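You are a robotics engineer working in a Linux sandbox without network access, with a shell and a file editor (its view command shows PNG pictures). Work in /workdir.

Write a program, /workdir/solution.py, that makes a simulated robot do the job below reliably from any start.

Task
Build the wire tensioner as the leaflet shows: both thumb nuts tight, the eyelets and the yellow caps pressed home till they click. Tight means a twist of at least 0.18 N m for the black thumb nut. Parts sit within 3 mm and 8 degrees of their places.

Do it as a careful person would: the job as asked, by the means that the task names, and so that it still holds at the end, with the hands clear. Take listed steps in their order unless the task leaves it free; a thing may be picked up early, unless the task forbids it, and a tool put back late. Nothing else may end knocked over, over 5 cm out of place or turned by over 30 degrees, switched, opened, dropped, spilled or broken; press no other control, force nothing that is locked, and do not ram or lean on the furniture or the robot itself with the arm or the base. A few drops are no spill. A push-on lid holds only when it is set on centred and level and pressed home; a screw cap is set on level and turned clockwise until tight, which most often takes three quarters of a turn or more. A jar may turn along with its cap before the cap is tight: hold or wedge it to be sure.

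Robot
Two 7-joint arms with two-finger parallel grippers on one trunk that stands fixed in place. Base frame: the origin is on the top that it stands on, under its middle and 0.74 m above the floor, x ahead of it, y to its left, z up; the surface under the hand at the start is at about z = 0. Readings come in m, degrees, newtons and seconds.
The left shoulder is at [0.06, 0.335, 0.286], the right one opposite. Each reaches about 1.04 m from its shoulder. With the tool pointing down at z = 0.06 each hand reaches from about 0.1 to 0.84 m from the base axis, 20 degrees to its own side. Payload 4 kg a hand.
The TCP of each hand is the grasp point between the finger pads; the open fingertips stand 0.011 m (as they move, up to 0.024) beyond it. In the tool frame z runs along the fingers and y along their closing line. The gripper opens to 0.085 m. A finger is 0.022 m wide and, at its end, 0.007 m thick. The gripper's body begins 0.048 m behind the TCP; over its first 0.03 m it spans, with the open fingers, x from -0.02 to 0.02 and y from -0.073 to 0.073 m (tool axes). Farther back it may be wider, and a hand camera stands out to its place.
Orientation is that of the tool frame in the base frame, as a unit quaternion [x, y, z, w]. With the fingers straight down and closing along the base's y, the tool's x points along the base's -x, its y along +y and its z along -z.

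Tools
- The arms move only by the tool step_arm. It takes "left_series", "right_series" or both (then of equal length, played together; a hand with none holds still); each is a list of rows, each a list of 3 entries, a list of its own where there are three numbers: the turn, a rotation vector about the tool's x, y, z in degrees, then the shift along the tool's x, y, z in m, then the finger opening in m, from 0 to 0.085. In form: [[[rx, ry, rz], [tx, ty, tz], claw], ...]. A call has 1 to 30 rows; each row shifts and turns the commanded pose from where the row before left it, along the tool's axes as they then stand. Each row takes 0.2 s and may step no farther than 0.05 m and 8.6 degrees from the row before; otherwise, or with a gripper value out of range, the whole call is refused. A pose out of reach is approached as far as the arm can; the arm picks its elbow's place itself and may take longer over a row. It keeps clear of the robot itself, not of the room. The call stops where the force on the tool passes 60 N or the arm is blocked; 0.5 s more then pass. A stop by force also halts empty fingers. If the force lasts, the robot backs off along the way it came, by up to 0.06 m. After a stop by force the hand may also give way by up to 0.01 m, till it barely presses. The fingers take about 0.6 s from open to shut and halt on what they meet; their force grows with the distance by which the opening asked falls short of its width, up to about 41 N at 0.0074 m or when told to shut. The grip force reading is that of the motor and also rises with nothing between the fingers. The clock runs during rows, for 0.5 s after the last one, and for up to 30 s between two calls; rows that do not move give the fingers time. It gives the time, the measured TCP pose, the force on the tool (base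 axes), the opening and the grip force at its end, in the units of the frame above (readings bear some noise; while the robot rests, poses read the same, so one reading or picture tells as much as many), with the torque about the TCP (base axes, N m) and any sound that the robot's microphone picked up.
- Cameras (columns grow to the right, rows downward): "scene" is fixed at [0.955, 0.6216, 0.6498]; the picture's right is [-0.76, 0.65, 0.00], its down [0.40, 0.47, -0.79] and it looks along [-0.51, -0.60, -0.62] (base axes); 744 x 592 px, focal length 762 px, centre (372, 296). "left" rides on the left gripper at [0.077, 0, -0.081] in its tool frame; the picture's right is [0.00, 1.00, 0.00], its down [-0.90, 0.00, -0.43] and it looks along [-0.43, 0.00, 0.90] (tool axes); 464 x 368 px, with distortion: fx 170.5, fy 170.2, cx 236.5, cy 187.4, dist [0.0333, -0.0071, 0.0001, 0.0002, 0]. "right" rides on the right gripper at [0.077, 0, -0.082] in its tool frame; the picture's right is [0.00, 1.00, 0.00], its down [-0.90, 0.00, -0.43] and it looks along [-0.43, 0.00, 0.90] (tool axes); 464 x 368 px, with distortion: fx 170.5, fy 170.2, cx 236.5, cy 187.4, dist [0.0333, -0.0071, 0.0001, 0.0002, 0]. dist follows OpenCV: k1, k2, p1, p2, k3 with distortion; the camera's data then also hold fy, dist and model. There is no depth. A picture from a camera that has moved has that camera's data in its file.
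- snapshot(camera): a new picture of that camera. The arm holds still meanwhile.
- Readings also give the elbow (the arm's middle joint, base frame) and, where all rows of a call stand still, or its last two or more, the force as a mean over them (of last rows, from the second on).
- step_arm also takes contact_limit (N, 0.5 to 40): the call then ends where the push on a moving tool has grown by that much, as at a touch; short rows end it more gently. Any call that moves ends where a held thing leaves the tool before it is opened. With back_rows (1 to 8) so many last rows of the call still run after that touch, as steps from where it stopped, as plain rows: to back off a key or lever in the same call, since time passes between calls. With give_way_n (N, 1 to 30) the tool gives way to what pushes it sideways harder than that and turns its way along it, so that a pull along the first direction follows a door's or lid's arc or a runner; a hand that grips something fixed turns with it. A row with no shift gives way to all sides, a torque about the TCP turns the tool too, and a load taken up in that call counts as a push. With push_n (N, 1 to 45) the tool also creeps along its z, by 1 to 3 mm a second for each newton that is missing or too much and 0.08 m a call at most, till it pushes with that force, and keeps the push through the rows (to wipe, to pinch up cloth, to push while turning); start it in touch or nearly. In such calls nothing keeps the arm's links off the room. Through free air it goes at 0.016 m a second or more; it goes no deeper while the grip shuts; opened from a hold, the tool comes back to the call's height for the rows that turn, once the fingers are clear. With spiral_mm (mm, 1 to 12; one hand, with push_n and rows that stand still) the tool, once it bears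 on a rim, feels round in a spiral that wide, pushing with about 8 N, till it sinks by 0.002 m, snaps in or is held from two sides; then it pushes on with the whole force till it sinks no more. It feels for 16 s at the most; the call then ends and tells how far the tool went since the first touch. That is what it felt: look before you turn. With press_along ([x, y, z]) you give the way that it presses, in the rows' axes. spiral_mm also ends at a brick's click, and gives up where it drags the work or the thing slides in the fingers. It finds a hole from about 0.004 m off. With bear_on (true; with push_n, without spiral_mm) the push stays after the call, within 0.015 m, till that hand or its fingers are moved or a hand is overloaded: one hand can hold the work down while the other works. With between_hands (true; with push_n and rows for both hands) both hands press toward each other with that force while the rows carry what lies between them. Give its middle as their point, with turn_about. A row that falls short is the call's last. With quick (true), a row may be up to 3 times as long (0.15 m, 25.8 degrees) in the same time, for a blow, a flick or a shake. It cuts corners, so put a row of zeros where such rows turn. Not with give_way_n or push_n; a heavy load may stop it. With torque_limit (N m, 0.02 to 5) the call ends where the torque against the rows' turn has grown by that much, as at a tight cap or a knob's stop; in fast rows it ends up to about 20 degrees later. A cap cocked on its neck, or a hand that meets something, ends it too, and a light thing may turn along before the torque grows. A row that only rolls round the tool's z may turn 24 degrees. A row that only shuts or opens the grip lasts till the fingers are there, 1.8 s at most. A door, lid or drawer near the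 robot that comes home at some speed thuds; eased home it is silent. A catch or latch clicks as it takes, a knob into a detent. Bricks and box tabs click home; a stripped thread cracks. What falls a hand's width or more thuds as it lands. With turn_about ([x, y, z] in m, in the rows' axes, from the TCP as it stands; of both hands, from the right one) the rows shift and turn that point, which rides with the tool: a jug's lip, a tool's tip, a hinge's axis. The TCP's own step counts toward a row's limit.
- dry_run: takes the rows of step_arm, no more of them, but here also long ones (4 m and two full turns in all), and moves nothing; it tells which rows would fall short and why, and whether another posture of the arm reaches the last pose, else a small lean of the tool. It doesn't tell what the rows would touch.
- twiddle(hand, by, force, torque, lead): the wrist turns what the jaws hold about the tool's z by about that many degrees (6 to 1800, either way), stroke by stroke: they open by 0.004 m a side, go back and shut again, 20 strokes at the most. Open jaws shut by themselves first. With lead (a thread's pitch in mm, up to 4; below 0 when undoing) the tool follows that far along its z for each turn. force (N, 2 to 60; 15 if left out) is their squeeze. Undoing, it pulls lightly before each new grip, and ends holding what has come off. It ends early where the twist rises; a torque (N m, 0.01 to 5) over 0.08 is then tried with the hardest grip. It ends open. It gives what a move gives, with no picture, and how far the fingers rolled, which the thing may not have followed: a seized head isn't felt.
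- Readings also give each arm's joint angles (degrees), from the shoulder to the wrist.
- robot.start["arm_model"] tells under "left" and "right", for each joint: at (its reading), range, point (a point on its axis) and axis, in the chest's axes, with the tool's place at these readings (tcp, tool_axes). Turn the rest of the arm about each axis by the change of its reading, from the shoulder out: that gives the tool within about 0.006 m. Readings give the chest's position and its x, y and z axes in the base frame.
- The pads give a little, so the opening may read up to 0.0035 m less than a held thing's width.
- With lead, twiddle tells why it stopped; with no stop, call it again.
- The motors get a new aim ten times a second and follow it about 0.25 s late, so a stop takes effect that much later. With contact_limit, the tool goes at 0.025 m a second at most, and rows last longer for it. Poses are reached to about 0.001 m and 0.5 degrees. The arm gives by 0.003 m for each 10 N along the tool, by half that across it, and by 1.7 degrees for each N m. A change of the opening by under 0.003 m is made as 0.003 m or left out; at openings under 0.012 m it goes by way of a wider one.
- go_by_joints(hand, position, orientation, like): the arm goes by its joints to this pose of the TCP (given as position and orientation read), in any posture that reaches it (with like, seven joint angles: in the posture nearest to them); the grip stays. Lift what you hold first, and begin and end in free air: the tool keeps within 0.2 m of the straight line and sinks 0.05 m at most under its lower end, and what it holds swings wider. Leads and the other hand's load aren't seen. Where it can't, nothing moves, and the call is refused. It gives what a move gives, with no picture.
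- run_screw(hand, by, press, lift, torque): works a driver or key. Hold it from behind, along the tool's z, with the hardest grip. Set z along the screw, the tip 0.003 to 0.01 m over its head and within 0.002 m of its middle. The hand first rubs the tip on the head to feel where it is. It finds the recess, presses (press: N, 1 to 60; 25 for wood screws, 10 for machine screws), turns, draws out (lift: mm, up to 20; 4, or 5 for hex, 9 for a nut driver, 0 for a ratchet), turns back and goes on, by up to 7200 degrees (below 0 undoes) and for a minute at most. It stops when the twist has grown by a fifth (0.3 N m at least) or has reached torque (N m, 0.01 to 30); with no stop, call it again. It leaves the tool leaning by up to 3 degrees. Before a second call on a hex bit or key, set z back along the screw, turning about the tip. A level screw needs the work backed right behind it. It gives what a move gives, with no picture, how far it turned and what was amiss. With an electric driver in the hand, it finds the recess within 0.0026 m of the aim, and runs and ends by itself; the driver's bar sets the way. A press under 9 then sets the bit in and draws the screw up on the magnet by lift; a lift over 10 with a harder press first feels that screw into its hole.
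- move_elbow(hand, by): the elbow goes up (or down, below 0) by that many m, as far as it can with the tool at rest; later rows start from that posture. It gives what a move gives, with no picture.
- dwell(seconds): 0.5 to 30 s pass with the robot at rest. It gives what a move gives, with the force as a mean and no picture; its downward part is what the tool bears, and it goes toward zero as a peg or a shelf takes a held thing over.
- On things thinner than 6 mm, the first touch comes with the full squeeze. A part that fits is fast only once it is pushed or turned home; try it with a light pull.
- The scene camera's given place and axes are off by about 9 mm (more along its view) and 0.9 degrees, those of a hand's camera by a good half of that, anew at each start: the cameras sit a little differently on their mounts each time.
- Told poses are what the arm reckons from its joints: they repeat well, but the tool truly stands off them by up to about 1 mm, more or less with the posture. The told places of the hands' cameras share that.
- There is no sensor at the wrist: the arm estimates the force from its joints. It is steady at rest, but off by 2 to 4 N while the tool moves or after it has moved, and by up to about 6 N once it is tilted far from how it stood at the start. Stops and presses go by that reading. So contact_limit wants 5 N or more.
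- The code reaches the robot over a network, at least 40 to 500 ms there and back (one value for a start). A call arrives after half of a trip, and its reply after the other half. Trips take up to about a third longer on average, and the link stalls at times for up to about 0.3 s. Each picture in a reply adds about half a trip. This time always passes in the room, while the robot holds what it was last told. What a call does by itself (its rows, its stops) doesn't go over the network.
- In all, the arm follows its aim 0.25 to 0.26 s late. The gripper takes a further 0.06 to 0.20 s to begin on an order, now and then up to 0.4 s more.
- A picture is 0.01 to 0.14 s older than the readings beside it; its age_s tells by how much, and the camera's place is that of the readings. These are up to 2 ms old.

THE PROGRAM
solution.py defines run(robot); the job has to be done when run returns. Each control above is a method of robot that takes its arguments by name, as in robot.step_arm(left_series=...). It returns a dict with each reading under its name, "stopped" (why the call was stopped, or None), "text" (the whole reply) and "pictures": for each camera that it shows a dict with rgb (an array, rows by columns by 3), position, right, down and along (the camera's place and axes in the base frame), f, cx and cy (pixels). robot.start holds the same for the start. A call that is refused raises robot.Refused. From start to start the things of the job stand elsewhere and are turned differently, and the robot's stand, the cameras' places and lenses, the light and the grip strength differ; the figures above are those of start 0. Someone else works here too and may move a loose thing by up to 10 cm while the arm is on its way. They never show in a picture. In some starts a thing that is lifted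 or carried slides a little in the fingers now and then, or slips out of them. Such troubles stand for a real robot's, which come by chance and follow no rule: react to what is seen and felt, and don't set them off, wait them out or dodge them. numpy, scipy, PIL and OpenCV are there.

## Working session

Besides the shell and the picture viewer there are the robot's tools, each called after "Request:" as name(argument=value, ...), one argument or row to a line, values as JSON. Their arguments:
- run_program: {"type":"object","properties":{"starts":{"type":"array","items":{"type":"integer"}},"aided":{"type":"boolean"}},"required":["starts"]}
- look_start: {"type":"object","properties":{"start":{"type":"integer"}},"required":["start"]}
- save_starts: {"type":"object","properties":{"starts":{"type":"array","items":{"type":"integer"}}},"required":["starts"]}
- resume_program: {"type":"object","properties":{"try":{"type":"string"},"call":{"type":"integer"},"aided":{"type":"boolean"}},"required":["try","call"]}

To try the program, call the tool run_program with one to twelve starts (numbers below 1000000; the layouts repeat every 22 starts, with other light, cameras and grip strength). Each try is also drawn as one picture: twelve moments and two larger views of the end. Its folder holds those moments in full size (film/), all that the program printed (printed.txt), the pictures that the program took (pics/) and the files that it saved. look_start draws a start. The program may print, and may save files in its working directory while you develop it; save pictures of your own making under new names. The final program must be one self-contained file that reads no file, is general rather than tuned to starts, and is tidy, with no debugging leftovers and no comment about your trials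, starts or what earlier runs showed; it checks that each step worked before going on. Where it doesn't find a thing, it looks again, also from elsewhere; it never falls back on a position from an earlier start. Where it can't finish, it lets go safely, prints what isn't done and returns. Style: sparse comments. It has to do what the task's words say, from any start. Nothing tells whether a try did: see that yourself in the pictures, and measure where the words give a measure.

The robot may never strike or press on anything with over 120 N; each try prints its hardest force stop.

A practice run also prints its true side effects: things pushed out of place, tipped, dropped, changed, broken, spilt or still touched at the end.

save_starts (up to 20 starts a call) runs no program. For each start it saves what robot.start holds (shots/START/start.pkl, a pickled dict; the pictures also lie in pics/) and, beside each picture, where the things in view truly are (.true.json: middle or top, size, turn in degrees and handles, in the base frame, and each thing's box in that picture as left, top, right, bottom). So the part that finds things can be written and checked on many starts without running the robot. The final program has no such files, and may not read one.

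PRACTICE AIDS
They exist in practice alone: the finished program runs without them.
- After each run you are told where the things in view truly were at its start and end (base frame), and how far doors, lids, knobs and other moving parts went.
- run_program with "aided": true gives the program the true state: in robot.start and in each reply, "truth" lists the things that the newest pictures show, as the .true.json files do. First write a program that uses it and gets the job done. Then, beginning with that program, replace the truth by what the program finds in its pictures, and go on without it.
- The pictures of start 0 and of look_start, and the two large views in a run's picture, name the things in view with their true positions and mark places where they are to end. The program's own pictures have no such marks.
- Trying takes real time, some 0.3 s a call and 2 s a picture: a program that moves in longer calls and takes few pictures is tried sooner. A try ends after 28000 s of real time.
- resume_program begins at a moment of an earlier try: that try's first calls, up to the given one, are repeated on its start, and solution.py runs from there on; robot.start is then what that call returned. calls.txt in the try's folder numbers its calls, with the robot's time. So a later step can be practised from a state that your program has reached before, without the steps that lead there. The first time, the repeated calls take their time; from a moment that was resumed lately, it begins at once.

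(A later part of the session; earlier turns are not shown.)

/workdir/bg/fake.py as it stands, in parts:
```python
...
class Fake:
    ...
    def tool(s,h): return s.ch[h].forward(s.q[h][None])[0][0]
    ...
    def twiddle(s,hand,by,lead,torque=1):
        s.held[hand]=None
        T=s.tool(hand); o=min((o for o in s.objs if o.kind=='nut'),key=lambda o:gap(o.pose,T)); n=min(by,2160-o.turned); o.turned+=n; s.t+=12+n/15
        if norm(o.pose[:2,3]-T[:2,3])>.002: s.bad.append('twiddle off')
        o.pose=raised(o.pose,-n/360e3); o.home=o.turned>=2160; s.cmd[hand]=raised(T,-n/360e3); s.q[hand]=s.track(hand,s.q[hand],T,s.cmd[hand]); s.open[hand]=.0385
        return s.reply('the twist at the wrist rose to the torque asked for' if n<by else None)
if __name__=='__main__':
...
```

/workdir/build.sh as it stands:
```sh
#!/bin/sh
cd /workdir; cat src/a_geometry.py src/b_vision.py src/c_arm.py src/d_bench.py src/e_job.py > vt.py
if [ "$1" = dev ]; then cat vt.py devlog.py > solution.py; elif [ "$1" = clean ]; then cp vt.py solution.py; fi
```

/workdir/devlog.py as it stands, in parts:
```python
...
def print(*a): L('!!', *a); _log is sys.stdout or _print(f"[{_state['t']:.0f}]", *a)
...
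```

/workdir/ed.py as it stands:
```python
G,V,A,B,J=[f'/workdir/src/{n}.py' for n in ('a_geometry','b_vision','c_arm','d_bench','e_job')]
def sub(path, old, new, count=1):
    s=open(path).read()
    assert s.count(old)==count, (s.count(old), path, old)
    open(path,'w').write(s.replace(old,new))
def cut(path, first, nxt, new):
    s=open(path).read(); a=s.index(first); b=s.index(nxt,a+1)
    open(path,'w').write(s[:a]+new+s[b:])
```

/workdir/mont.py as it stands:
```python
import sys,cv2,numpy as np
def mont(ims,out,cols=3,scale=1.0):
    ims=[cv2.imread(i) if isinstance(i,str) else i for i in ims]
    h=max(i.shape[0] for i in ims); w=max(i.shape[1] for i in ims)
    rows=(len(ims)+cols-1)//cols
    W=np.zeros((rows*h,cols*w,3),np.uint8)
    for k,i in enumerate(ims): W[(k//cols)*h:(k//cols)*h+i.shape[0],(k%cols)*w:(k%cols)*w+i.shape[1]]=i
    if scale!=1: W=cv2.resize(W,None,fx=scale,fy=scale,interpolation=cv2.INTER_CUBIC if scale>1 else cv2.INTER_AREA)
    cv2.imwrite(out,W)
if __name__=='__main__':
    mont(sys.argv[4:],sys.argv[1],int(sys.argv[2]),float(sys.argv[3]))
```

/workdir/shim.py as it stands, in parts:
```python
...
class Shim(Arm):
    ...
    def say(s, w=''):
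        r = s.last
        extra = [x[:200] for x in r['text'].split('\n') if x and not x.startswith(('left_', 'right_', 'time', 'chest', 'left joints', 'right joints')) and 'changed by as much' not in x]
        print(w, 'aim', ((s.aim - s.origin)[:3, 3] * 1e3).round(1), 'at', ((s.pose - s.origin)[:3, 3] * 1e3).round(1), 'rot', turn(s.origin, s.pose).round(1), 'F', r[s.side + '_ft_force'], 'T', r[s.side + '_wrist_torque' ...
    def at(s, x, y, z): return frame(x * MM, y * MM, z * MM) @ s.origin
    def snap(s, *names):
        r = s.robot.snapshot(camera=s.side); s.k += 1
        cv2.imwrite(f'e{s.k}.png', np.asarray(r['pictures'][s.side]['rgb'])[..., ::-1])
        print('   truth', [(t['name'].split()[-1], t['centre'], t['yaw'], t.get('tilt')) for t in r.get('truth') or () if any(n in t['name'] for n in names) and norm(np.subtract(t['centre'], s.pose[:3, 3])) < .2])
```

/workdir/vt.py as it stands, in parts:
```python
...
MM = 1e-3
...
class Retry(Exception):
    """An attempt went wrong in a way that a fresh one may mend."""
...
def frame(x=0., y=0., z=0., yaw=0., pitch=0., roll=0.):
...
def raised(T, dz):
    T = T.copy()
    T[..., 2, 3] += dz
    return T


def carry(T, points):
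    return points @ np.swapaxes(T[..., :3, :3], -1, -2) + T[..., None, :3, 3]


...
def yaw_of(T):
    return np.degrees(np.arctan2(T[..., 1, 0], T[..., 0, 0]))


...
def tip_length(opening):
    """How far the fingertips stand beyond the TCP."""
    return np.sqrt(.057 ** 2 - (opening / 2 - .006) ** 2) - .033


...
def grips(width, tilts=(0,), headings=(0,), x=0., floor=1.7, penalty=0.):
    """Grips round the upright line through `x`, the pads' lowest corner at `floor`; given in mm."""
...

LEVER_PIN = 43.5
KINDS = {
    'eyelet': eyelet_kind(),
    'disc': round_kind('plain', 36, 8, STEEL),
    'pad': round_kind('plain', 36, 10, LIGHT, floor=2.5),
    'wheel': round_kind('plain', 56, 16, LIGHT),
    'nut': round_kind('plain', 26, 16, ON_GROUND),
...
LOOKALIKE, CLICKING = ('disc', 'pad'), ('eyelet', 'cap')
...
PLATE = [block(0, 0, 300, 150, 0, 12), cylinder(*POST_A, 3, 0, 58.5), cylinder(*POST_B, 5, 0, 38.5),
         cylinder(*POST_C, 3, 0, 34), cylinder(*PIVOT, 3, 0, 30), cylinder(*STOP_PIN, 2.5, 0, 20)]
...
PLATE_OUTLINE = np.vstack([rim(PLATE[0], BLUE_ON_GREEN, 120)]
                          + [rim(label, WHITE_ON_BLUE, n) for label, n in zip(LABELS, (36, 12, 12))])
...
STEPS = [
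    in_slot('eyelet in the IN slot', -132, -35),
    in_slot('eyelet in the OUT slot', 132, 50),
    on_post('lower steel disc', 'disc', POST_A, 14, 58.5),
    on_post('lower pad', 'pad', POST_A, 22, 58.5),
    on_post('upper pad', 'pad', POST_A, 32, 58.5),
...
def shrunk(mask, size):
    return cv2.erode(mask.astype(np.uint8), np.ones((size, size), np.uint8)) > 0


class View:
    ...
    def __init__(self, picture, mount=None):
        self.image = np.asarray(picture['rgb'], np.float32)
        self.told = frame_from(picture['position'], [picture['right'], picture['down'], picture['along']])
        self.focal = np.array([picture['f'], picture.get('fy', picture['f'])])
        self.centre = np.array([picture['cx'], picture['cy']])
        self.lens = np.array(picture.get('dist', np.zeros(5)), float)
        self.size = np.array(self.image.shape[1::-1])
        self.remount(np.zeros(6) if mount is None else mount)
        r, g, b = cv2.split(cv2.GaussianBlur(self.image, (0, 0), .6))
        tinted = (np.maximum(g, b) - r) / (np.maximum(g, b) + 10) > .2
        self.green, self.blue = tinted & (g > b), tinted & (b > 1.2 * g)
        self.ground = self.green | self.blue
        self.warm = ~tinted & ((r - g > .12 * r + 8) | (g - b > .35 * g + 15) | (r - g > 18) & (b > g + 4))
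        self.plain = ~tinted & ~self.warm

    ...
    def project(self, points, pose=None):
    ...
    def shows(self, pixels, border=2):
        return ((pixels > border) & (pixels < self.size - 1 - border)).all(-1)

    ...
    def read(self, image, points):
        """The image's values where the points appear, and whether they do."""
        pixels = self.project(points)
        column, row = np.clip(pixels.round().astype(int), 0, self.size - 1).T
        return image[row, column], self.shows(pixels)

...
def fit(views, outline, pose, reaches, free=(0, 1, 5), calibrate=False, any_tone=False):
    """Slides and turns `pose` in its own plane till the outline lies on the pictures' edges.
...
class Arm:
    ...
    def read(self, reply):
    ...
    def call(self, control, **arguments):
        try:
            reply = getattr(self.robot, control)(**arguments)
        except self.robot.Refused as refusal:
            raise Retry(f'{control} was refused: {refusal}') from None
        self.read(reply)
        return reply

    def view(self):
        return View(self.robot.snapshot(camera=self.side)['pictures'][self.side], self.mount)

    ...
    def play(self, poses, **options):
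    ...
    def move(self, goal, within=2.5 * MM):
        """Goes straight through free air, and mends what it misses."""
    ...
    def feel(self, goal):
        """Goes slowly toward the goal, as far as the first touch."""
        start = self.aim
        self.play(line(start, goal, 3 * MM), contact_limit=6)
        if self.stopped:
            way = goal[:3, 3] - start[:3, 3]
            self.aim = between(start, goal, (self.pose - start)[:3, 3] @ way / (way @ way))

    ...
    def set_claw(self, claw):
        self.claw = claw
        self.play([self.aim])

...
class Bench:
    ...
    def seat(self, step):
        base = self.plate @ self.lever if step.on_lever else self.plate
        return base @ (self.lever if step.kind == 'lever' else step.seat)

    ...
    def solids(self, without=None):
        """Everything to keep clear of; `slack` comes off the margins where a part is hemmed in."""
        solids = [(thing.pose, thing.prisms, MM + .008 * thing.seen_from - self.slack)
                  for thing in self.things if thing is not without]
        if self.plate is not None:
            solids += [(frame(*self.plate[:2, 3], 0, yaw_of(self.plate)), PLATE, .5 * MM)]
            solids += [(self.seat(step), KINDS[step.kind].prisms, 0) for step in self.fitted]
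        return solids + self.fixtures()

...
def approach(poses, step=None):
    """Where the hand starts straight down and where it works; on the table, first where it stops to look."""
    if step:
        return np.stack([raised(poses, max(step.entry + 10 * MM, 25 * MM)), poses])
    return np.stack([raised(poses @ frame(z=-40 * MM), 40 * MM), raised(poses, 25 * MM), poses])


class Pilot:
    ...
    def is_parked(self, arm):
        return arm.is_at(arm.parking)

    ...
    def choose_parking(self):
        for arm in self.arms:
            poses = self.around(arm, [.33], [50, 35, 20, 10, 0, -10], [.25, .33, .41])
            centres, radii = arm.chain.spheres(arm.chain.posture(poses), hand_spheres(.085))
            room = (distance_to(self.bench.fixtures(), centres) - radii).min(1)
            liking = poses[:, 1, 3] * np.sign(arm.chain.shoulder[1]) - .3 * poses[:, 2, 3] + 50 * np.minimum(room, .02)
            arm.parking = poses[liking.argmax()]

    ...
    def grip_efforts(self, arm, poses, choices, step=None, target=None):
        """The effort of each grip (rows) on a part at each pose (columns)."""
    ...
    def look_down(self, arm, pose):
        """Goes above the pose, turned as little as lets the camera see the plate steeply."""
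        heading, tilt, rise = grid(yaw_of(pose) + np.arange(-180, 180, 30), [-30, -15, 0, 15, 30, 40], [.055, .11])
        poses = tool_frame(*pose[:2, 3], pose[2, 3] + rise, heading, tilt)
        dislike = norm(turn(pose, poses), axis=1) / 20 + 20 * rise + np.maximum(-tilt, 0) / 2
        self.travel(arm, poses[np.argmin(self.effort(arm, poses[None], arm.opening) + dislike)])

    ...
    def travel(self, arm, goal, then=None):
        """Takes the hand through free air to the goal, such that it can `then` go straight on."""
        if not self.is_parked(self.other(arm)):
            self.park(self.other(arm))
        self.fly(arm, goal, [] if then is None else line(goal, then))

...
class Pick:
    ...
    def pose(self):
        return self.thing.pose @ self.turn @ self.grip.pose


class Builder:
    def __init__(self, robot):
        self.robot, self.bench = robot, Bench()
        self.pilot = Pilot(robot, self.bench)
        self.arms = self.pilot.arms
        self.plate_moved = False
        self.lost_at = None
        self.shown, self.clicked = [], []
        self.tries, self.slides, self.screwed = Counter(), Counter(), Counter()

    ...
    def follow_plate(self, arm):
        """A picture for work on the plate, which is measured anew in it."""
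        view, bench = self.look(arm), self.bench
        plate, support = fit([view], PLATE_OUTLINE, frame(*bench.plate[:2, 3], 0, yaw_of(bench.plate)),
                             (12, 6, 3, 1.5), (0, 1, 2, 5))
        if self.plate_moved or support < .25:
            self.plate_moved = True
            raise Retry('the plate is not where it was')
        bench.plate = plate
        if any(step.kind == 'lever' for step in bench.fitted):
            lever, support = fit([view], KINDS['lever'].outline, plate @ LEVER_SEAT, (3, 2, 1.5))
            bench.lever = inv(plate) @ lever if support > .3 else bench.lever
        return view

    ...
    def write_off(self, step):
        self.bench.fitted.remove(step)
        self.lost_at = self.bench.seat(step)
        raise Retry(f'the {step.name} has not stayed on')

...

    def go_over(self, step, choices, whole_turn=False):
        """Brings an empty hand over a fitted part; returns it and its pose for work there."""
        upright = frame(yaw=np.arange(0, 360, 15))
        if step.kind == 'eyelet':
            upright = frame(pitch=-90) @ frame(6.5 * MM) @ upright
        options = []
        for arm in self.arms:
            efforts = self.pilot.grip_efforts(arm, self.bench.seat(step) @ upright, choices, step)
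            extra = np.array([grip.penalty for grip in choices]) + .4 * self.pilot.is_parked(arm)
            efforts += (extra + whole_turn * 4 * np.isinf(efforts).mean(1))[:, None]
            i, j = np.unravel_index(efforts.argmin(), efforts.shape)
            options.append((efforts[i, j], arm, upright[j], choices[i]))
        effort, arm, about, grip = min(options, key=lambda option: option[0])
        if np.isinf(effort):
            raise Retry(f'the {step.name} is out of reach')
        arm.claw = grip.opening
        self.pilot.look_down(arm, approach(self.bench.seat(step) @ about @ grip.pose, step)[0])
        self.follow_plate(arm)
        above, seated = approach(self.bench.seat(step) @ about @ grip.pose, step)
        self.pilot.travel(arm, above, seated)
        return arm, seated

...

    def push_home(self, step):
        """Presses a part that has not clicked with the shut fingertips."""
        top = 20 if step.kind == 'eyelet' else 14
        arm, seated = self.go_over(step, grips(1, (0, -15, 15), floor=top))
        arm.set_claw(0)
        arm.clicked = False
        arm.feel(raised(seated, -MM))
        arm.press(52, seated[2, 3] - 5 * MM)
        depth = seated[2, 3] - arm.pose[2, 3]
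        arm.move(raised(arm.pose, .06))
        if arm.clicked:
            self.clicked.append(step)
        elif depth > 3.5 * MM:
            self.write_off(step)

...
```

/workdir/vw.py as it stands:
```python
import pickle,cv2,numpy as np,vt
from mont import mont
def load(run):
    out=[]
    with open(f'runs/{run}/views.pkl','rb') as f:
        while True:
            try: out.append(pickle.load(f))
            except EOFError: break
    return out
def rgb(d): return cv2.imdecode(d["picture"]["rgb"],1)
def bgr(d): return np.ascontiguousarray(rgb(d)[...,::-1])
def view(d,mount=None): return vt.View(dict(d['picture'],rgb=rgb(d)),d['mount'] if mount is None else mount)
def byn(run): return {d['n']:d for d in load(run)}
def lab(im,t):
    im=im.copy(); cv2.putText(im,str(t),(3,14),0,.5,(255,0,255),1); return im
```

View /workdir/a.png

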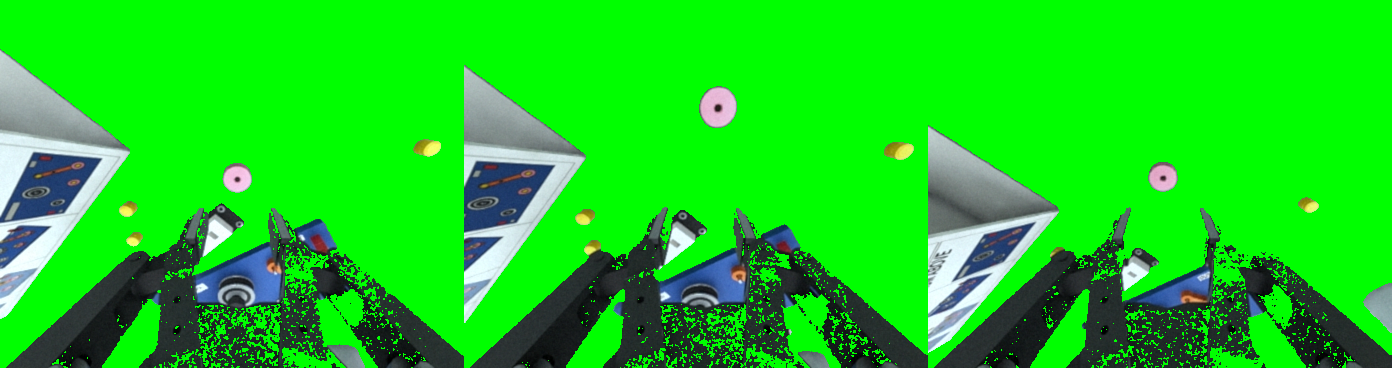

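```bash
cd /workdir && cat > t_pl2.py <<'E'
from vw import *
from vt import *
import re,glob
rows=[]
for run in sorted(glob.glob('runs/028*')):
    run=run[5:]; D=byn(run); last=None
    for l in open(f'runs/{run}/log.txt'):
        m=re.match(r'\[(\d+) .*?(located \d|  plate) \(([-\d.]+),([-\d.]+),([-\d.]+) y([-\d.]+)\)',l)
        if not m: continue
        P=frame(float(m[3])*MM,float(m[4])*MM,0,float(m[6]))
        if 'plate' in m[2] and int(m[1]) in D:
            d=D[int(m[1])]; v=view(d); tool=d['pose'][:3,3]*(1,1,0); local=carry(inv(last),tool[None])
            clear=shrunk(v.ground|(v.image[...,0]>70),7); vis=v.read(clear,carry(last,PLATE_OUTLINE[:,:3]))[0]
            out=[]
            for O,free in((PLATE_OUTLINE,(0,1,2,5)),(PLATE_OUTLINE[vis],(0,1,2,5)),(PLATE_OUTLINE[vis],(0,1,5))):
                Q,s=fit([v],O,last,(12,6,3,1.5),free); out.append(np.r_[(carry(Q,local)[0]-tool)*1e3,s])
            rows.append((run,m[1],round(float(np.degrees(np.arcsin(d['pose'][2,0])))),(vis&v.shows(v.project(carry(last,PLATE_OUTLINE[:,:3])))).sum(),np.array(out)))
            if abs(float(m[5]))>3: continue
        last=P
A=np.array([r[4] for r in rows]); print(len(A))
for k in range(3): print('sd',A[:,k,:3].std(0).round(2),'max',abs(A[:,k,:3]).max(0).round(1),'support',np.percentile(A[:,k,3],[0,5,50]).round(2))
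d=norm(A[:,1,:2]-A[:,2,:2],axis=1); print('diff z free/fixed',np.percentile(d,[50,90,99]).round(2))
for r in rows:
    if abs(r[4][:,2]).max()>1.2 or r[2]>20 or r[3]<45: print(*r[:4],r[4].round(1).tolist())
E
python t_pl2.py
```

```text
273
sd [1.04 0.99 0.92] max [ 6.1  6.1 12. ] support [0.34 0.59 0.85]
sd [4.12 3.71 7.38] max [47.1 45.4 72.8] support [0.1 0.5 0.9]
sd [1.97 2.03 0.  ] max [15.8 19.2  0. ] support [0.04 0.55 0.9 ]
diff z free/fixed [ 0.17  0.74 19.27]
028_start45 135 0 42 [[0.2, -0.1, 0.5, 0.9], [0.2, -0.2, 0.3, 1.0], [0.3, -0.2, 0.0, 1.0]]
028_start45 234 0 41 [[0.0, 0.4, 0.3, 0.8], [0.1, 0.5, 0.4, 1.0], [0.2, 0.4, 0.0, 1.0]]
028_start45 245 0 40 [[1.1, 0.3, 0.1, 0.9], [1.1, 0.4, 0.2, 1.0], [1.1, 0.4, 0.0, 1.0]]
028_start45 341 0 41 [[-0.1, 0.0, 0.0, 0.9], [-0.1, -0.1, 0.2, 0.8], [-0.1, -0.0, 0.0, 0.8]]
028_start45 350 0 16 [[0.1, 0.0, 0.2, 0.9], [0.6, 10.3, 1.4, 0.3], [0.2, -3.3, 0.0, 0.4]]
028_start45 359 0 19 [[-0.3, 0.1, 0.0, 0.9], [-0.1, -2.8, 0.7, 0.4], [-0.3, -3.3, 0.0, 0.4]]
028_start45 368 0 37 [[0.2, -0.4, -0.2, 0.9], [0.2, -0.4, -0.1, 0.8], [0.2, -0.5, 0.0, 0.8]]
028_start47 94 0 41 [[0.3, 1.6, -0.1, 0.9], [0.1, 1.4, -0.4, 0.6], [0.3, 1.6, 0.0, 0.6]]
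028_start47 377 0 39 [[-0.4, 0.2, 0.9, 0.6], [-0.3, -0.2, 0.9, 0.9], [0.5, -0.1, 0.0, 0.9]]
028_start47 386 0 52 [[0.1, 0.3, 0.7, 0.6], [-4.0, -1.1, 6.3, 0.9], [-0.0, 0.7, 0.0, 0.9]]
028_start47 416 0 40 [[0.1, -0.2, 0.1, 0.6], [-0.2, -0.0, -0.3, 1.0], [-0.1, -0.0, 0.0, 1.0]]
028_start48 95 0 31 [[-4.5, -0.8, -0.4, 0.9], [-4.6, -0.8, -0.5, 0.5], [-4.6, -0.6, 0.0, 0.5]]
028_start48 271 0 57 [[0.0, -0.2, -0.4, 0.9], [1.6, -2.6, 3.0, 0.9], [0.3, -0.5, 0.0, 0.9]]
028_start48 355 0 20 [[0.3, 1.3, 0.5, 0.6], [0.9, 1.2, -0.6, 0.9], [0.5, 1.0, 0.0, 0.9]]
028_start48 364 0 24 [[-0.6, -0.2, 0.5, 0.7], [-2.3, -0.5, 2.6, 0.9], [-0.6, 0.1, 0.0, 0.9]]
028_start48 394 0 26 [[-0.3, -0.1, -0.5, 0.6], [-0.2, 0.2, -0.5, 1.0], [-0.0, 0.0, 0.0, 1.0]]
028_start48 430 0 21 [[-0.0, 1.8, 0.3, 0.6], [-0.1, 1.2, 0.3, 0.9], [-0.0, 1.4, 0.0, 0.9]]
028_start50 97 0 35 [[-3.4, 0.2, 0.5, 0.9], [-3.6, 0.1, 0.4, 0.5], [-3.8, -0.1, 0.0, 0.5]]
028_start50 222 0 62 [[-0.5, -1.0, 0.6, 0.8], [-0.5, -1.0, 1.3, 0.8], [-0.8, -0.6, 0.0, 0.8]]
028_start51 79 0 30 [[-0.2, 6.1, 0.4, 0.4], [2.5, 3.7, 0.2, 1.0], [2.4, 3.8, 0.0, 1.0]]
028_start51 181 0 60 [[-0.1, -0.1, -0.2, 1.0], [-0.2, -0.3, 1.4, 0.9], [-0.2, -0.1, 0.0, 0.9]]
028_start51 218 0 57 [[-0.1, 0.3, -0.7, 0.9], [-0.0, -0.1, 1.4, 0.8], [-0.1, 0.2, 0.0, 0.9]]
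028_start51 240 0 42 [[0.0, 0.2, 0.1, 0.7], [-0.3, 0.4, 0.7, 0.7], [-0.1, 0.2, 0.0, 0.7]]
028_start51 361 0 17 [[-0.7, 0.1, 0.5, 0.6], [-18.9, -45.4, 71.0, 0.4], [-1.4, 0.0, 0.0, 0.9]]
028_start51 373 0 23 [[0.1, 0.3, 0.6, 0.7], [-10.1, -6.8, 19.1, 0.7], [-0.6, 0.4, 0.0, 0.9]]
028_start51 405 0 21 [[-0.4, 0.7, -0.8, 0.6], [-0.6, 0.8, -0.9, 1.0], [-0.4, 0.8, 0.0, 1.0]]
028_start51 444 0 20 [[0.3, 0.8, 0.2, 0.6], [-0.2, 1.5, -1.8, 1.0], [0.1, 0.5, 0.0, 0.9]]
028_start52 215 0 40 [[0.0, 0.0, 0.5, 0.9], [0.2, 0.1, 0.3, 1.0], [0.3, 0.0, 0.0, 1.0]]
028_start52 293 0 44 [[-0.9, 0.4, 0.1, 0.8], [-0.9, 0.7, 0.2, 1.0], [-0.9, 0.7, 0.0, 1.0]]
028_start52 304 0 36 [[0.8, -0.0, 0.4, 0.9], [0.7, 0.2, 0.9, 1.0], [1.0, 0.0, 0.0, 1.0]]
028_start52 454 0 15 [[-0.6, -0.9, -0.3, 0.9], [3.0, 13.5, 17.8, 0.2], [-6.7, 7.2, 0.0, 0.2]]
028_start52 463 0 15 [[0.3, 0.2, 0.3, 1.0], [0.4, -3.4, 0.6, 0.5], [0.2, -3.7, 0.0, 0.5]]
028_start52 472 0 39 [[0.2, 0.3, -0.1, 0.9], [0.2, 0.3, -0.2, 0.8], [0.2, 0.3, 0.0, 0.8]]
028_start52 513 0 42 [[0.1, -0.3, 0.3, 0.9], [0.1, -0.3, 0.4, 0.9], [0.1, -0.3, 0.0, 0.9]]
028_start52 583 0 14 [[0.6, 0.2, -0.8, 0.9], [0.7, 0.4, -0.2, 0.3], [0.3, -0.7, 0.0, 0.3]]
028_start53 102 0 67 [[6.1, 1.4, 1.4, 0.6], [6.1, 1.2, 1.4, 0.9], [5.4, 3.5, 0.0, 0.9]]
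028_start53 268 0 49 [[-0.7, -1.1, 0.2, 0.7], [-0.7, -1.3, 1.4, 0.9], [-0.6, -0.9, 0.0, 0.8]]
028_start53 277 0 51 [[-0.0, 0.3, 0.7, 0.8], [0.0, 0.2, 1.9, 0.8], [-0.0, 0.7, 0.0, 0.8]]
028_start53 340 0 47 [[0.3, 0.2, 0.3, 0.8], [0.3, 0.1, 1.3, 0.9], [0.2, 0.4, 0.0, 0.9]]
028_start53 392 0 37 [[1.0, 1.4, -0.1, 0.8], [0.9, 1.4, 0.1, 0.6], [0.9, 1.4, 0.0, 0.6]]
028_start53 401 0 33 [[0.0, -0.2, 0.1, 0.9], [-0.1, -0.1, 0.2, 0.7], [-0.1, -0.1, 0.0, 0.7]]
028_start53 424 0 16 [[-1.2, -0.5, 0.1, 0.9], [-3.2, 11.5, 10.0, 0.2], [-1.1, 7.1, 0.0, 0.2]]
028_start53 433 0 11 [[-0.1, -0.2, -0.0, 0.9], [-3.1, 3.7, 12.6, 0.2], [0.7, -9.6, 0.0, 0.2]]
028_start53 442 0 36 [[1.1, -0.6, -0.4, 0.8], [1.1, -0.6, -0.3, 0.8], [1.0, -0.7, 0.0, 0.7]]
028_start53 463 0 42 [[0.1, 1.0, 0.1, 0.9], [-0.1, 0.9, 0.3, 0.9], [-0.0, 1.0, 0.0, 0.9]]
028_start53 484 0 41 [[-0.3, -0.2, -0.1, 0.9], [-0.5, -0.3, 0.3, 0.8], [-0.4, -0.2, 0.0, 0.9]]
028_start53 514 0 44 [[0.0, 0.2, -0.0, 0.7], [0.5, 0.5, -0.3, 1.0], [0.6, 0.4, 0.0, 1.0]]
028_start53 536 0 21 [[1.8, -0.5, -0.2, 0.6], [2.1, -1.1, -1.1, 0.9], [1.8, -1.7, 0.0, 0.9]]
028_start57 88 0 6 [[-2.2, 0.5, 0.1, 0.8], [-1.7, -3.1, -8.0, 0.1], [11.1, 4.5, 0.0, 0.0]]
028_start58 455 0 17 [[-0.1, 1.7, 0.8, 0.7], [-0.3, -0.0, 2.7, 0.9], [-0.2, 1.8, 0.0, 0.9]]
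028_start58 462 0 34 [[0.1, -0.2, 0.9, 0.7], [-15.1, -1.0, 3.2, 0.7], [-15.8, 1.3, 0.0, 0.8]]
028_start58 496 0 28 [[-1.4, 0.3, 0.1, 0.8], [-1.3, 0.4, 0.3, 1.0], [-1.4, 0.4, 0.0, 1.0]]
028_start59 50 0 44 [[-0.2, 0.2, 0.3, 1.0], [-0.1, 0.1, 0.6, 0.8], [-0.4, -0.0, 0.0, 0.8]]
028_start59 106 -15 8 [[0.9, 1.0, 0.3, 0.8], [1.5, 0.2, 2.5, 0.1], [0.9, 1.1, 0.0, 0.1]]
028_start59 253 0 44 [[0.1, -0.2, 0.2, 0.9], [0.1, -0.2, 0.4, 0.9], [-0.1, -0.2, 0.0, 0.9]]
028_start59 263 0 22 [[0.2, -0.3, -0.1, 0.5], [6.5, 0.4, 2.3, 0.5], [6.4, 1.1, 0.0, 0.4]]
028_start59 330 0 21 [[0.0, -0.5, -0.0, 0.7], [-0.1, -0.7, -0.8, 1.0], [0.1, -0.3, 0.0, 0.9]]
028_start59 340 0 38 [[0.2, -0.1, -0.0, 0.8], [0.1, -0.2, -0.1, 1.0], [0.1, -0.2, 0.0, 1.0]]
028_start59 380 0 16 [[-0.4, -0.2, 0.1, 0.7], [-0.3, -0.3, 0.6, 1.0], [-0.6, -0.3, 0.0, 1.0]]
028_start59 389 0 18 [[0.1, 0.4, 0.2, 0.7], [0.3, 0.4, 0.5, 0.9], [0.1, 0.4, 0.0, 0.9]]
028_start59 399 0 9 [[-0.1, -0.5, 0.1, 0.6], [12.8, 18.0, 1.5, 0.7], [12.5, 19.2, 0.0, 0.7]]
028_start59 408 0 23 [[0.0, 0.1, -0.2, 0.7], [-0.1, 0.1, 0.0, 0.9], [-0.1, 0.1, 0.0, 0.9]]
028_start59 432 0 10 [[-0.0, -0.2, 0.4, 0.6], [47.1, 12.5, 72.8, 0.5], [-0.1, -0.5, 0.0, 0.9]]
028_start59 441 0 24 [[0.2, -0.2, 0.5, 0.7], [3.9, 0.5, 5.8, 0.9], [0.2, -0.6, 0.0, 0.9]]
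028_start59 450 0 12 [[-0.0, 0.5, 0.2, 0.6], [-3.2, 4.0, -0.6, 0.7], [-2.8, 4.1, 0.0, 0.8]]
028_start59 473 0 12 [[-0.2, 0.2, 0.3, 0.5], [6.1, 3.0, 0.5, 0.8], [4.4, 2.2, 0.0, 0.8]]
028_start59 509 0 10 [[0.2, -1.2, 0.1, 0.5], [-30.2, 1.6, -57.3, 0.7], [0.1, 4.5, 0.0, 0.9]]
028_start60 75 40 17 [[0.8, -2.9, -12.0, 0.3], [8.8, 7.4, 10.4, 0.4], [10.9, 7.5, 0.0, 0.3]]
028_start99 56 40 49 [[-0.6, 3.6, 7.2, 0.4], [-0.6, 3.2, 6.2, 0.8], [0.5, 0.4, 0.0, 0.8]]
028_start99 80 0 50 [[0.0, -0.5, -1.3, 0.8], [-0.0, 0.6, -0.1, 0.9], [-0.0, 0.6, 0.0, 0.9]]
028_start99 165 0 41 [[-1.0, 0.6, -0.1, 0.8], [-1.1, 0.6, 0.2, 1.0], [-1.1, 0.5, 0.0, 1.0]]
028_start99 454 0 13 [[-1.0, 1.9, -0.4, 1.0], [9.6, 3.6, 12.6, 0.2], [-0.6, 1.9, 0.0, 0.3]]
```

```bash
cd /workdir && python - <<'E'
s=open('t_pl2.py').read()
s=s.replace("clear=shrunk(v.ground|(v.image[...,0]>70),7)","clear=shrunk(v.image.max(2)>70,5)|shrunk(v.ground,3)")
s=s.replace("((PLATE_OUTLINE,(0,1,2,5)),(PLATE_OUTLINE[vis],(0,1,2,5)),(PLATE_OUTLINE[vis],(0,1,5)))","((PLATE_OUTLINE,(0,1,2,5)),(PLATE_OUTLINE,(0,1,5)),(PLATE_OUTLINE[vis],(0,1,5)))")
s=s.replace("if abs(r[4][:,2]).max()>1.2 or r[2]>20 or r[3]<45","if np.ptp(r[4][:,:2],axis=0).max()>.8 or r[2]>20")
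open('t_pl2.py','w').write(s)
E
python t_pl2.py
```

```text
273
sd [1.04 0.99 0.92] max [ 6.1  6.1 12. ] support [0.34 0.59 0.85]
sd [1. 1. 0.] max [5.8 6.1 0. ] support [0.31 0.59 0.85]
sd [1.02 0.94 0.  ] max [5.8 5.2 0. ] support [0.61 0.82 0.95]
diff z free/fixed [0.01 0.04 0.5 ]
028_start45 314 0 150 [[-2.9, 2.0, -1.0, 0.8], [-2.5, 1.7, 0.0, 0.7], [-2.6, 1.1, 0.0, 0.7]]
028_start48 51 0 109 [[1.6, -1.2, -0.7, 0.5], [1.4, -0.5, 0.0, 0.5], [1.6, -0.2, 0.0, 0.8]]
028_start51 79 0 70 [[-0.2, 6.1, 0.4, 0.4], [-0.4, 6.1, 0.0, 0.4], [2.1, 3.5, 0.0, 1.0]]
028_start53 102 0 116 [[6.1, 1.4, 1.4, 0.6], [5.2, 2.4, 0.0, 0.5], [5.2, 2.5, 0.0, 0.8]]
028_start59 509 0 65 [[0.2, -1.2, 0.1, 0.5], [0.2, -1.2, 0.0, 0.5], [0.3, 0.3, 0.0, 0.9]]
028_start60 75 40 42 [[0.8, -2.9, -12.0, 0.3], [-0.0, 4.4, 0.0, 0.3], [-0.2, 4.4, 0.0, 0.6]]
028_start99 56 40 55 [[-0.6, 3.6, 7.2, 0.4], [0.5, 0.4, 0.0, 0.4], [0.6, 0.4, 0.0, 0.8]]
028_start99 80 0 152 [[0.0, -0.5, -1.3, 0.8], [0.3, 0.5, 0.0, 0.5], [0.3, 0.5, 0.0, 0.6]]
```

```bash
cd /workdir && cat > t_pl.py <<'E'
from vw import *
from vt import *
D=byn('028_start60'); d=D[75]; v=view(d); P=frame(.4521,.1726,0,-11.5); ims=[]
clear=shrunk(v.image.max(2)>70,5)|shrunk(v.ground,3); vis=v.read(clear,carry(P,PLATE_OUTLINE[:,:3]))[0]
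for free,O in(((0,1,5),PLATE_OUTLINE[vis]),((0,1,2,5),PLATE_OUTLINE[vis])):
    Q,s=fit([v],O,P,(12,6,3,1.5),free); print(((Q-P)[:3,3]*1e3).round(1),yaw_of(Q),s)
    im=cv2.resize(bgr(d),None,fx=5,fy=5,interpolation=cv2.INTER_CUBIC)
    for T,c in((P,(0,0,255)),(Q,(0,255,255))):
        for p in v.project(carry(T,np.vstack([O[:,:3],[(.062,.045,.03),(.062,.045,.012),(.0792,.0204,.02)]]))): cv2.circle(im,tuple((p*5+2).round().astype(int)),2,c,-1)
    ims.append(im[950:1700,1000:1900])
mont(ims,'a.png',2)
E
python t_pl.py
```

```text
[0.3 2.9 0. ] -11.487031322157128 0.6666666666666666
[ 0.3  2.2 -1.2] -11.477540685782984 0.6666666666666666
```

View /workdir/a.png

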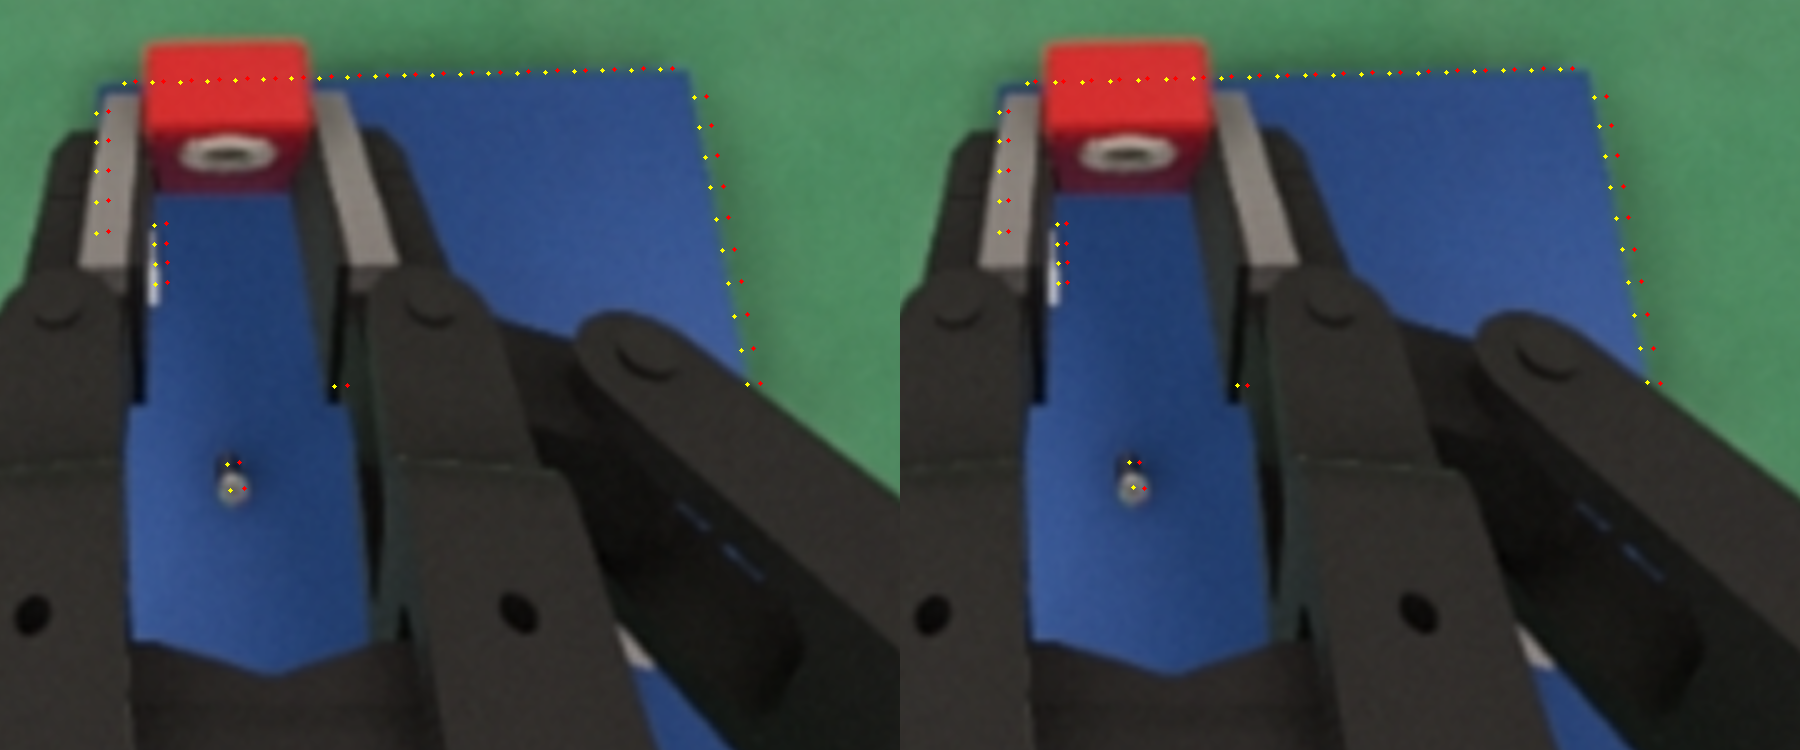

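```bash
cd /workdir && python - <<'E'
from ed import *
sub(V,"        tinted = (np.maximum(g, b) - r) / (np.maximum(g, b) + 10) > .2\n","        tinted = .8 * np.maximum(g, b) - r > 8\n")
sub(J,"""        plate, support = fit([view], PLATE_OUTLINE, frame(*bench.plate[:2, 3], 0, yaw_of(bench.plate)),
                             (12, 6, 3, 1.5), (0, 1, 2, 5))
        if self.plate_moved or support < .25:
""","""        beside_hand = shrunk(view.image.max(2) > 70, 5) | shrunk(view.ground, 3)
        outline = PLATE_OUTLINE[view.read(beside_hand, carry(bench.plate, PLATE_OUTLINE[:, :3]))[0]]
        plate, support = fit([view], outline, bench.plate, (12, 6, 3, 1.5))
        if self.plate_moved or support < .35:
""")
sub(B,"solids += [(frame(*self.plate[:2, 3], 0, yaw_of(self.plate)), PLATE, .5 * MM)]","solids += [(self.plate, PLATE, .5 * MM)]")
E
./build.sh
cat > x1.py <<'E'
def run(robot):
    a = Shim(robot, 'right'); a.claw = a.opening; a.snap('cap', 'pulley'); out = []
    print(a.pose[:3, 3])
    a.set_claw(0); a.say('shut')
    top = a.at(0, 0, 0); top[2, 3] = .040 + tip_length(0.001)
    a.feel(raised(top, -MM)); a.say('felt'); a.snap('cap')
    for i in range(16):
        a.play([raised(a.aim, -2 * MM)]); a.say()
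        if a.force[2] > 50 or a.clicked: break
    a.snap('cap')
    a.play([raised(a.aim, a.pose[2, 3] - a.aim[2, 3] - MM)]); a.say('eased')
    a.move(a.origin); a.say('up'); a.snap('cap')
    r = a.call('twiddle', hand='right', by=30, lead=1, torque=.3); print([k for k in r if not k.startswith(('left', 'right'))], r.get('fingers rolled'), r['text'][-300:])
E
cat vt.py shim.py x1.py > solution.py; sed -n 486,491p runs/028_start52/calls.txt
```

```text
486 927.4 s dry_run
487 933.1 s step_arm
488 933.2 s dry_run
489 937.6 s step_arm
490 937.7 s snapshot
491 937.9 s dry_run
```

```bash
cd /workdir && awk '$2>1094 && $2<1102' runs/028_start52/calls.txt
```

```text
627 1094.4 s step_arm
628 1095.2 s step_arm
629 1096.0 s step_arm
630 1097.6 s step_arm
631 1098.4 s step_arm
632 1098.5 s dry_run
633 1099.8 s step_arm
634 1099.9 s snapshot
635 1100.2 s dry_run
636 1101.3 s step_arm
```

Request:
resume_program(
  try="028_start52",
  call=631,
  aided=true,
)

```text
start 52: the program ran to its end; ended at 1111 s after 16 calls; force stops 0; side effects: none; picture: runs/029_start52/film.png
truly, at the start (base frame, m): tensioner plate middle [0.245, 0.15, 0.029], turned -90.0 degrees; steel pressure disc middle [0.036, 0.234, 0.004], turned 176.0 degrees; white wiper pad middle [0.169, 0.376, 0.005], turned -160.0 degrees; white wiper pad middle [0.301, 0.425, 0.005], turned 149.0 degrees; steel pressure disc middle [0.372, 0.184, 0.004], turned -166.0 degrees; tension wheel middle [0.381, 0.453, 0.008], turned 48.0 degrees; orange dancer arm middle [0.288, -0.104, 0.016], turned 123.0 degrees; pink guide pulley middle [0.279, -0.241, 0.006], turned 148.0 degrees; pink guide pulley middle [0.058, -0.085, 0.006], turned -3.0 degrees; black thumb nut middle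 [0.493, 0.167, 0.008], turned -84.0 degrees; black thumb nut middle [0.423, -0.056, 0.008], turned -34.0 degrees; yellow retaining cap middle [0.462, 0.114, 0.007], turned 18.0 degrees; yellow retaining cap middle [0.434, 0.176, 0.007], turned -16.0 degrees; yellow retaining cap middle [0.345, 0.136, 0.007], turned -69.0 degrees; red wire eyelet middle [0.079, 0.125, 0.007], turned -114.0 degrees; red wire eyelet middle [0.16, -0.071, 0.007], turned -120.0 degrees
truly, at the end (base frame, m): tensioner plate middle [0.245, 0.15, 0.029], turned -90.0 degrees; steel pressure disc middle [0.209, 0.225, 0.046], turned -49.0 degrees; white wiper pad middle [0.21, 0.225, 0.027], turned -121.0 degrees; white wiper pad middle [0.21, 0.225, 0.037], turned 132.0 degrees; steel pressure disc middle [0.21, 0.226, 0.018], turned -151.0 degrees; tension wheel middle [0.275, 0.162, 0.022], turned 17.0 degrees; orange dancer arm middle [0.256, 0.064, 0.028], turned -145.0 degrees; pink guide pulley middle [0.203, 0.12, 0.02], turned -135.0 degrees; pink guide pulley middle [0.22, 0.039, 0.029], turned 78.0 degrees; black thumb nut middle [0.275, 0.162, 0.039], turned -84.0 degrees; black thumb nut middle [0.21, 0.225, 0.058], turned -85.0 degrees; yellow retaining cap middle [0.462, 0.114, 0.007], turned 18.0 degrees; yellow retaining cap middle [0.203, 0.12, 0.033], turned 5.0 degrees; yellow retaining cap middle [0.345, 0.136, 0.007], turned -69.0 degrees; red wire eyelet middle [0.295, 0.018, 0.023], turned -90.0 degrees; red wire eyelet middle [0.209, 0.282, 0.023], turned -90.0 degrees
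   truth [('pulley', [0.203, 0.12, 0.02], -135.0, 0), ('pulley', [0.22, 0.039, 0.029], 78.0, 0), ('cap', [0.203, 0.12, 0.034], 5.0, 0), ('cap', [0.345, 0.136, 0.007], -69.0, 0)]
[0.2032 0.1203 0.0774]
shut aim [0. 0. 0.] at [-0.2 -0.1 -0.5] rot [-0.3 -0.1 -0. ] F [0.2, 1.4, 1.1] T [-0.26, -0.03, -0.05] op 0.0 t 1100 
felt aim [  0.    0.  -12.5] at [ -0.7   0.  -12.5] rot [-0.3 -0.1 -0. ] F [1.6, 0.2, 2.2] T [-0.08, 0.2, 0.03] op 0.0 t 1102 
   truth [('cap', [0.203, 0.12, 0.034], 5.0, 0), ('cap', [0.345, 0.136, 0.007], -69.0, 0)]
 aim [  0.    0.  -14.5] at [ -0.6   0.3 -12.5] rot [-0.3 -0.1 -0. ] F [1.4, -0.2, 5.3] T [-0.1, 0.21, 0.03] op 0.0 t 1102 
 aim [  0.    0.  -16.5] at [ -0.5   0.3 -12.6] rot [-0.2 -0.1 -0. ] F [-0.1, -1.0, 9.2] T [-0.13, 0.25, 0.02] op 0.0 t 1103 
 aim [  0.    0.  -18.5] at [ -0.6   0.4 -12.8] rot [-0.3 -0.1 -0. ] F [0.5, -3.2, 13.4] T [-0.19, 0.23, 0.03] op 0.0 t 1104 
 aim [  0.    0.  -20.5] at [ -0.6   0.3 -12.8] rot [-0.3  0.   0.1] F [-0.4, -2.6, 17.1] T [-0.13, 0.15, 0.0] op 0.0 t 1105 
 aim [  0.    0.  -22.5] at [ -0.6   0.4 -12.9] rot [-0.3 -0.  -0.1] F [-1.7, -5.0, 21.7] T [-0.22, 0.2, 0.0] op 0.0 t 1106 
 aim [  0.    0.  -24.5] at [ -0.6   0.3 -13. ] rot [-0.3  0.   0.1] F [-1.2, -4.7, 23.6] T [-0.21, 0.18, 0.0] op 0.0 t 1106 
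 aim [  0.    0.  -26.5] at [ -0.7   0.2 -14. ] rot [-0.3 -0.  -0.1] F [-1.3, -6.5, 27.5] T [-0.35, 0.34, -0.02] op 0.0 t 1107 ['heard: snap']
   truth [('cap', [0.203, 0.12, 0.033], 5.0, 1), ('cap', [0.345, 0.136, 0.007], -69.0, 0)]
eased aim [  0.   0. -15.] at [ -0.7   0.  -13.7] rot [-0.2 -0.1  0.1] F [0.8, 0.9, 3.7] T [-0.12, 0.29, -0.02] op 0.0 t 1108 
up aim [ 0.1 -0.3  0. ] at [ 0.2 -0.5  0. ] rot [-0.3 -0.1  0.1] F [0.2, 0.0, 0.1] T [0.0, -0.04, 0.01] op 0.0 t 1109 
   truth [('cap', [0.203, 0.12, 0.033], 5.0, 0), ('cap', [0.345, 0.136, 0.007], -69.0, 0)]
['stopped', 'text', 'time', 'chest position', 'chest axes', 'fingers rolled', 'strokes', 'truth', 'pictures'] 0.0 grasp_force: 23.2
right_joint angles: [66.2, 38.5, -9.3, 99.2, 8.8, 42.9, -4.9]
right_elbow: [0.1699, -0.0931, 0.6161]
chest position: [-0.0001, 0.0001, 0.2859]
chest axes: [[1.0, 0.0, 0.0], [0.0, 1.0, 0.0], [0.0, 0.0, 1.0]]
fingers rolled: 0.0
strokes: 0
stopped: the jaws are shut, and hold nothing
```

```bash
cd /workdir && grep -n "tinted = \|beside_hand" src/*.py && python - <<'E'
from ed import *
sub(J,"arm, seated = self.go_over(step, grips(1, (0, -15, 15), floor=top))","arm, seated = self.go_over(step, grips(1, floor=top)[0])")
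cut(J,"    def go_over(self, step, choices, whole_turn=False):","    def push_home(",'''    def go_over(self, step, grip, whole_turn=False):
        """Brings an empty hand over a fitted part; returns it and its pose for work there."""
        upright = frame(yaw=np.arange(0, 360, 15))
        if step.kind == 'eyelet':
            upright = frame(pitch=-90) @ frame(6.5 * MM) @ upright
        options = []
        for arm in self.arms:
            efforts = self.pilot.grip_efforts(arm, self.bench.seat(step) @ upright, [grip], step)[0]
            efforts += .4 * self.pilot.is_parked(arm) + 4 * whole_turn * np.isinf(efforts).mean()
            options.append((efforts.min(), arm, upright[efforts.argmin()] @ grip.pose))
        effort, arm, hold = min(options, key=lambda option: option[0])
        if np.isinf(effort):
            raise Retry(f'the {step.name} is out of reach')
        arm.claw = grip.opening
        self.pilot.look_down(arm, approach(self.bench.seat(step) @ hold, step)[0])
        self.follow_plate(arm)
        above, seated = approach(self.bench.seat(step) @ hold, step)
        self.pilot.travel(arm, above, seated)
        return arm, seated

    def tighten(self, step):
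        grip = KINDS['nut'].fitting[0]
        arm, seated = self.go_over(step, grip, whole_turn=True)

        def level_with_nut():
            left_to_go = np.clip(step.rest - self.turned[step] / 360 * THREAD_PITCH * MM, 0, step.rest)
            arm.move(frame(*(raised(seated, left_to_go + MM) - arm.pose)[:3, 3]) @ arm.pose)

        def twiddle(by, **options):
            level_with_nut()
            reply = arm.call('twiddle', hand=arm.side, by=by, lead=np.sign(by) * THREAD_PITCH, **options)
            self.turned[step] += reply['fingers rolled']
            return 'torque' in (arm.stopped or '')

        level_with_nut()
        arm.set_claw(0)
        width = arm.opening
        arm.set_claw(grip.opening)
        if abs(width - grip.width) > 4 * MM:
            self.turned[step] = 0
            self.write_off(step)
        tight = 0
        for call in range(8):
            tight = tight + 1 if twiddle(90 if tight else 800, torque=.3) else 0
            if tight == 2:
                break
            if tight and self.turned[step] < 360 and call < 2:
                # It binds at the top of the thread: back off and start anew.
                twiddle(-180)
                tight = 0
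        arm.set_claw(grip.opening)
        arm.move(raised(arm.pose, .07))
        if tight < 2:
            raise Retry(f'the {step.name} is not tight')

''')
sub(J,"self.tries, self.slides, self.screwed = Counter(), Counter(), Counter()","self.tries, self.slides, self.turned = Counter(), Counter(), Counter()")
sub(G,"LEVER_PIN = 43.5\n","LEVER_PIN, THREAD_PITCH = 43.5, 1.\n")
sub('/workdir/fake.py',"return s.reply('the twist at the wrist rose to the torque asked for' if n<by else None)","return s.reply('the twist at the wrist rose to the torque asked for' if n<by else None,**{'fingers rolled':n})")
E
./build.sh; cat > t_over.py <<'E'
import vt, fake, sys, numpy as np
from vt import *
for n in map(int,sys.argv[1:]):
    F=fake.Fake(n); B=Builder(F); b=B.bench; b.plate=F.plate; b.leaflet=F.leaflet; B.pilot.choose_parking(); out=[]
    for i,step in enumerate(STEPS):
        b.fitted=STEPS[:i+1]
        if step.kind in CLICKING:
            up=frame(yaw=np.arange(0,360,15))
            if step.kind=='eyelet': up=frame(pitch=-90)@frame(6.5*MM)@up
            out.append(min(B.pilot.grip_efforts(a,b.seat(step)@up,grips(1,floor=20 if step.kind=='eyelet' else 14),step).min() for a in B.arms).round(1))
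    print(n,*out,end='; ')
E
python t_over.py $(seq 0 21)
```

```text
src/b_vision.py:20:        tinted = .8 * np.maximum(g, b) - r > 8
src/e_job.py:281:        beside_hand = shrunk(view.image.max(2) > 70, 5) | shrunk(view.ground, 3)
src/e_job.py:282:        outline = PLATE_OUTLINE[view.read(beside_hand, carry(bench.plate, PLATE_OUTLINE[:, :3]))[0]]
0 0.9 0.8 0.7 0.8 0.7; 1 0.8 1.1 1.3 1.1 1.5; 2 0.7 1.2 0.7 0.7 0.7; 3 0.9 0.8 1.6 1.0 0.9; 4 0.9 0.8 1.6 1.0 0.9; 5 1.5 0.8 0.9 0.8 0.8; 6 1.0 0.8 1.5 0.9 0.9; 7 0.8 0.8 0.7 1.0 0.7; 8 0.8 1.4 1.1 1.1 1.5; 9 0.8 1.3 1.4 1.4 1.8; 10 0.7 1.2 0.7 0.7 0.7; 11 0.8 1.4 0.8 1.1 0.9; 12 0.8 inf 1.2 2.3 1.3; 13 1.2 0.8 1.2 0.9 0.8; 14 0.9 0.7 0.7 0.7 0.7; 15 2.1 inf 1.0 1.0 0.8; 16 0.7 0.8 0.7 1.0 0.8; 17 0.7 1.6 0.7 1.1 0.8; 18 0.8 0.9 1.7 1.3 1.2; 19 0.7 1.2 0.7 0.7 0.7; 20 0.9 0.7 0.7 0.7 0.7; 21 0.8 0.9 1.7 1.3 1.2; 
```

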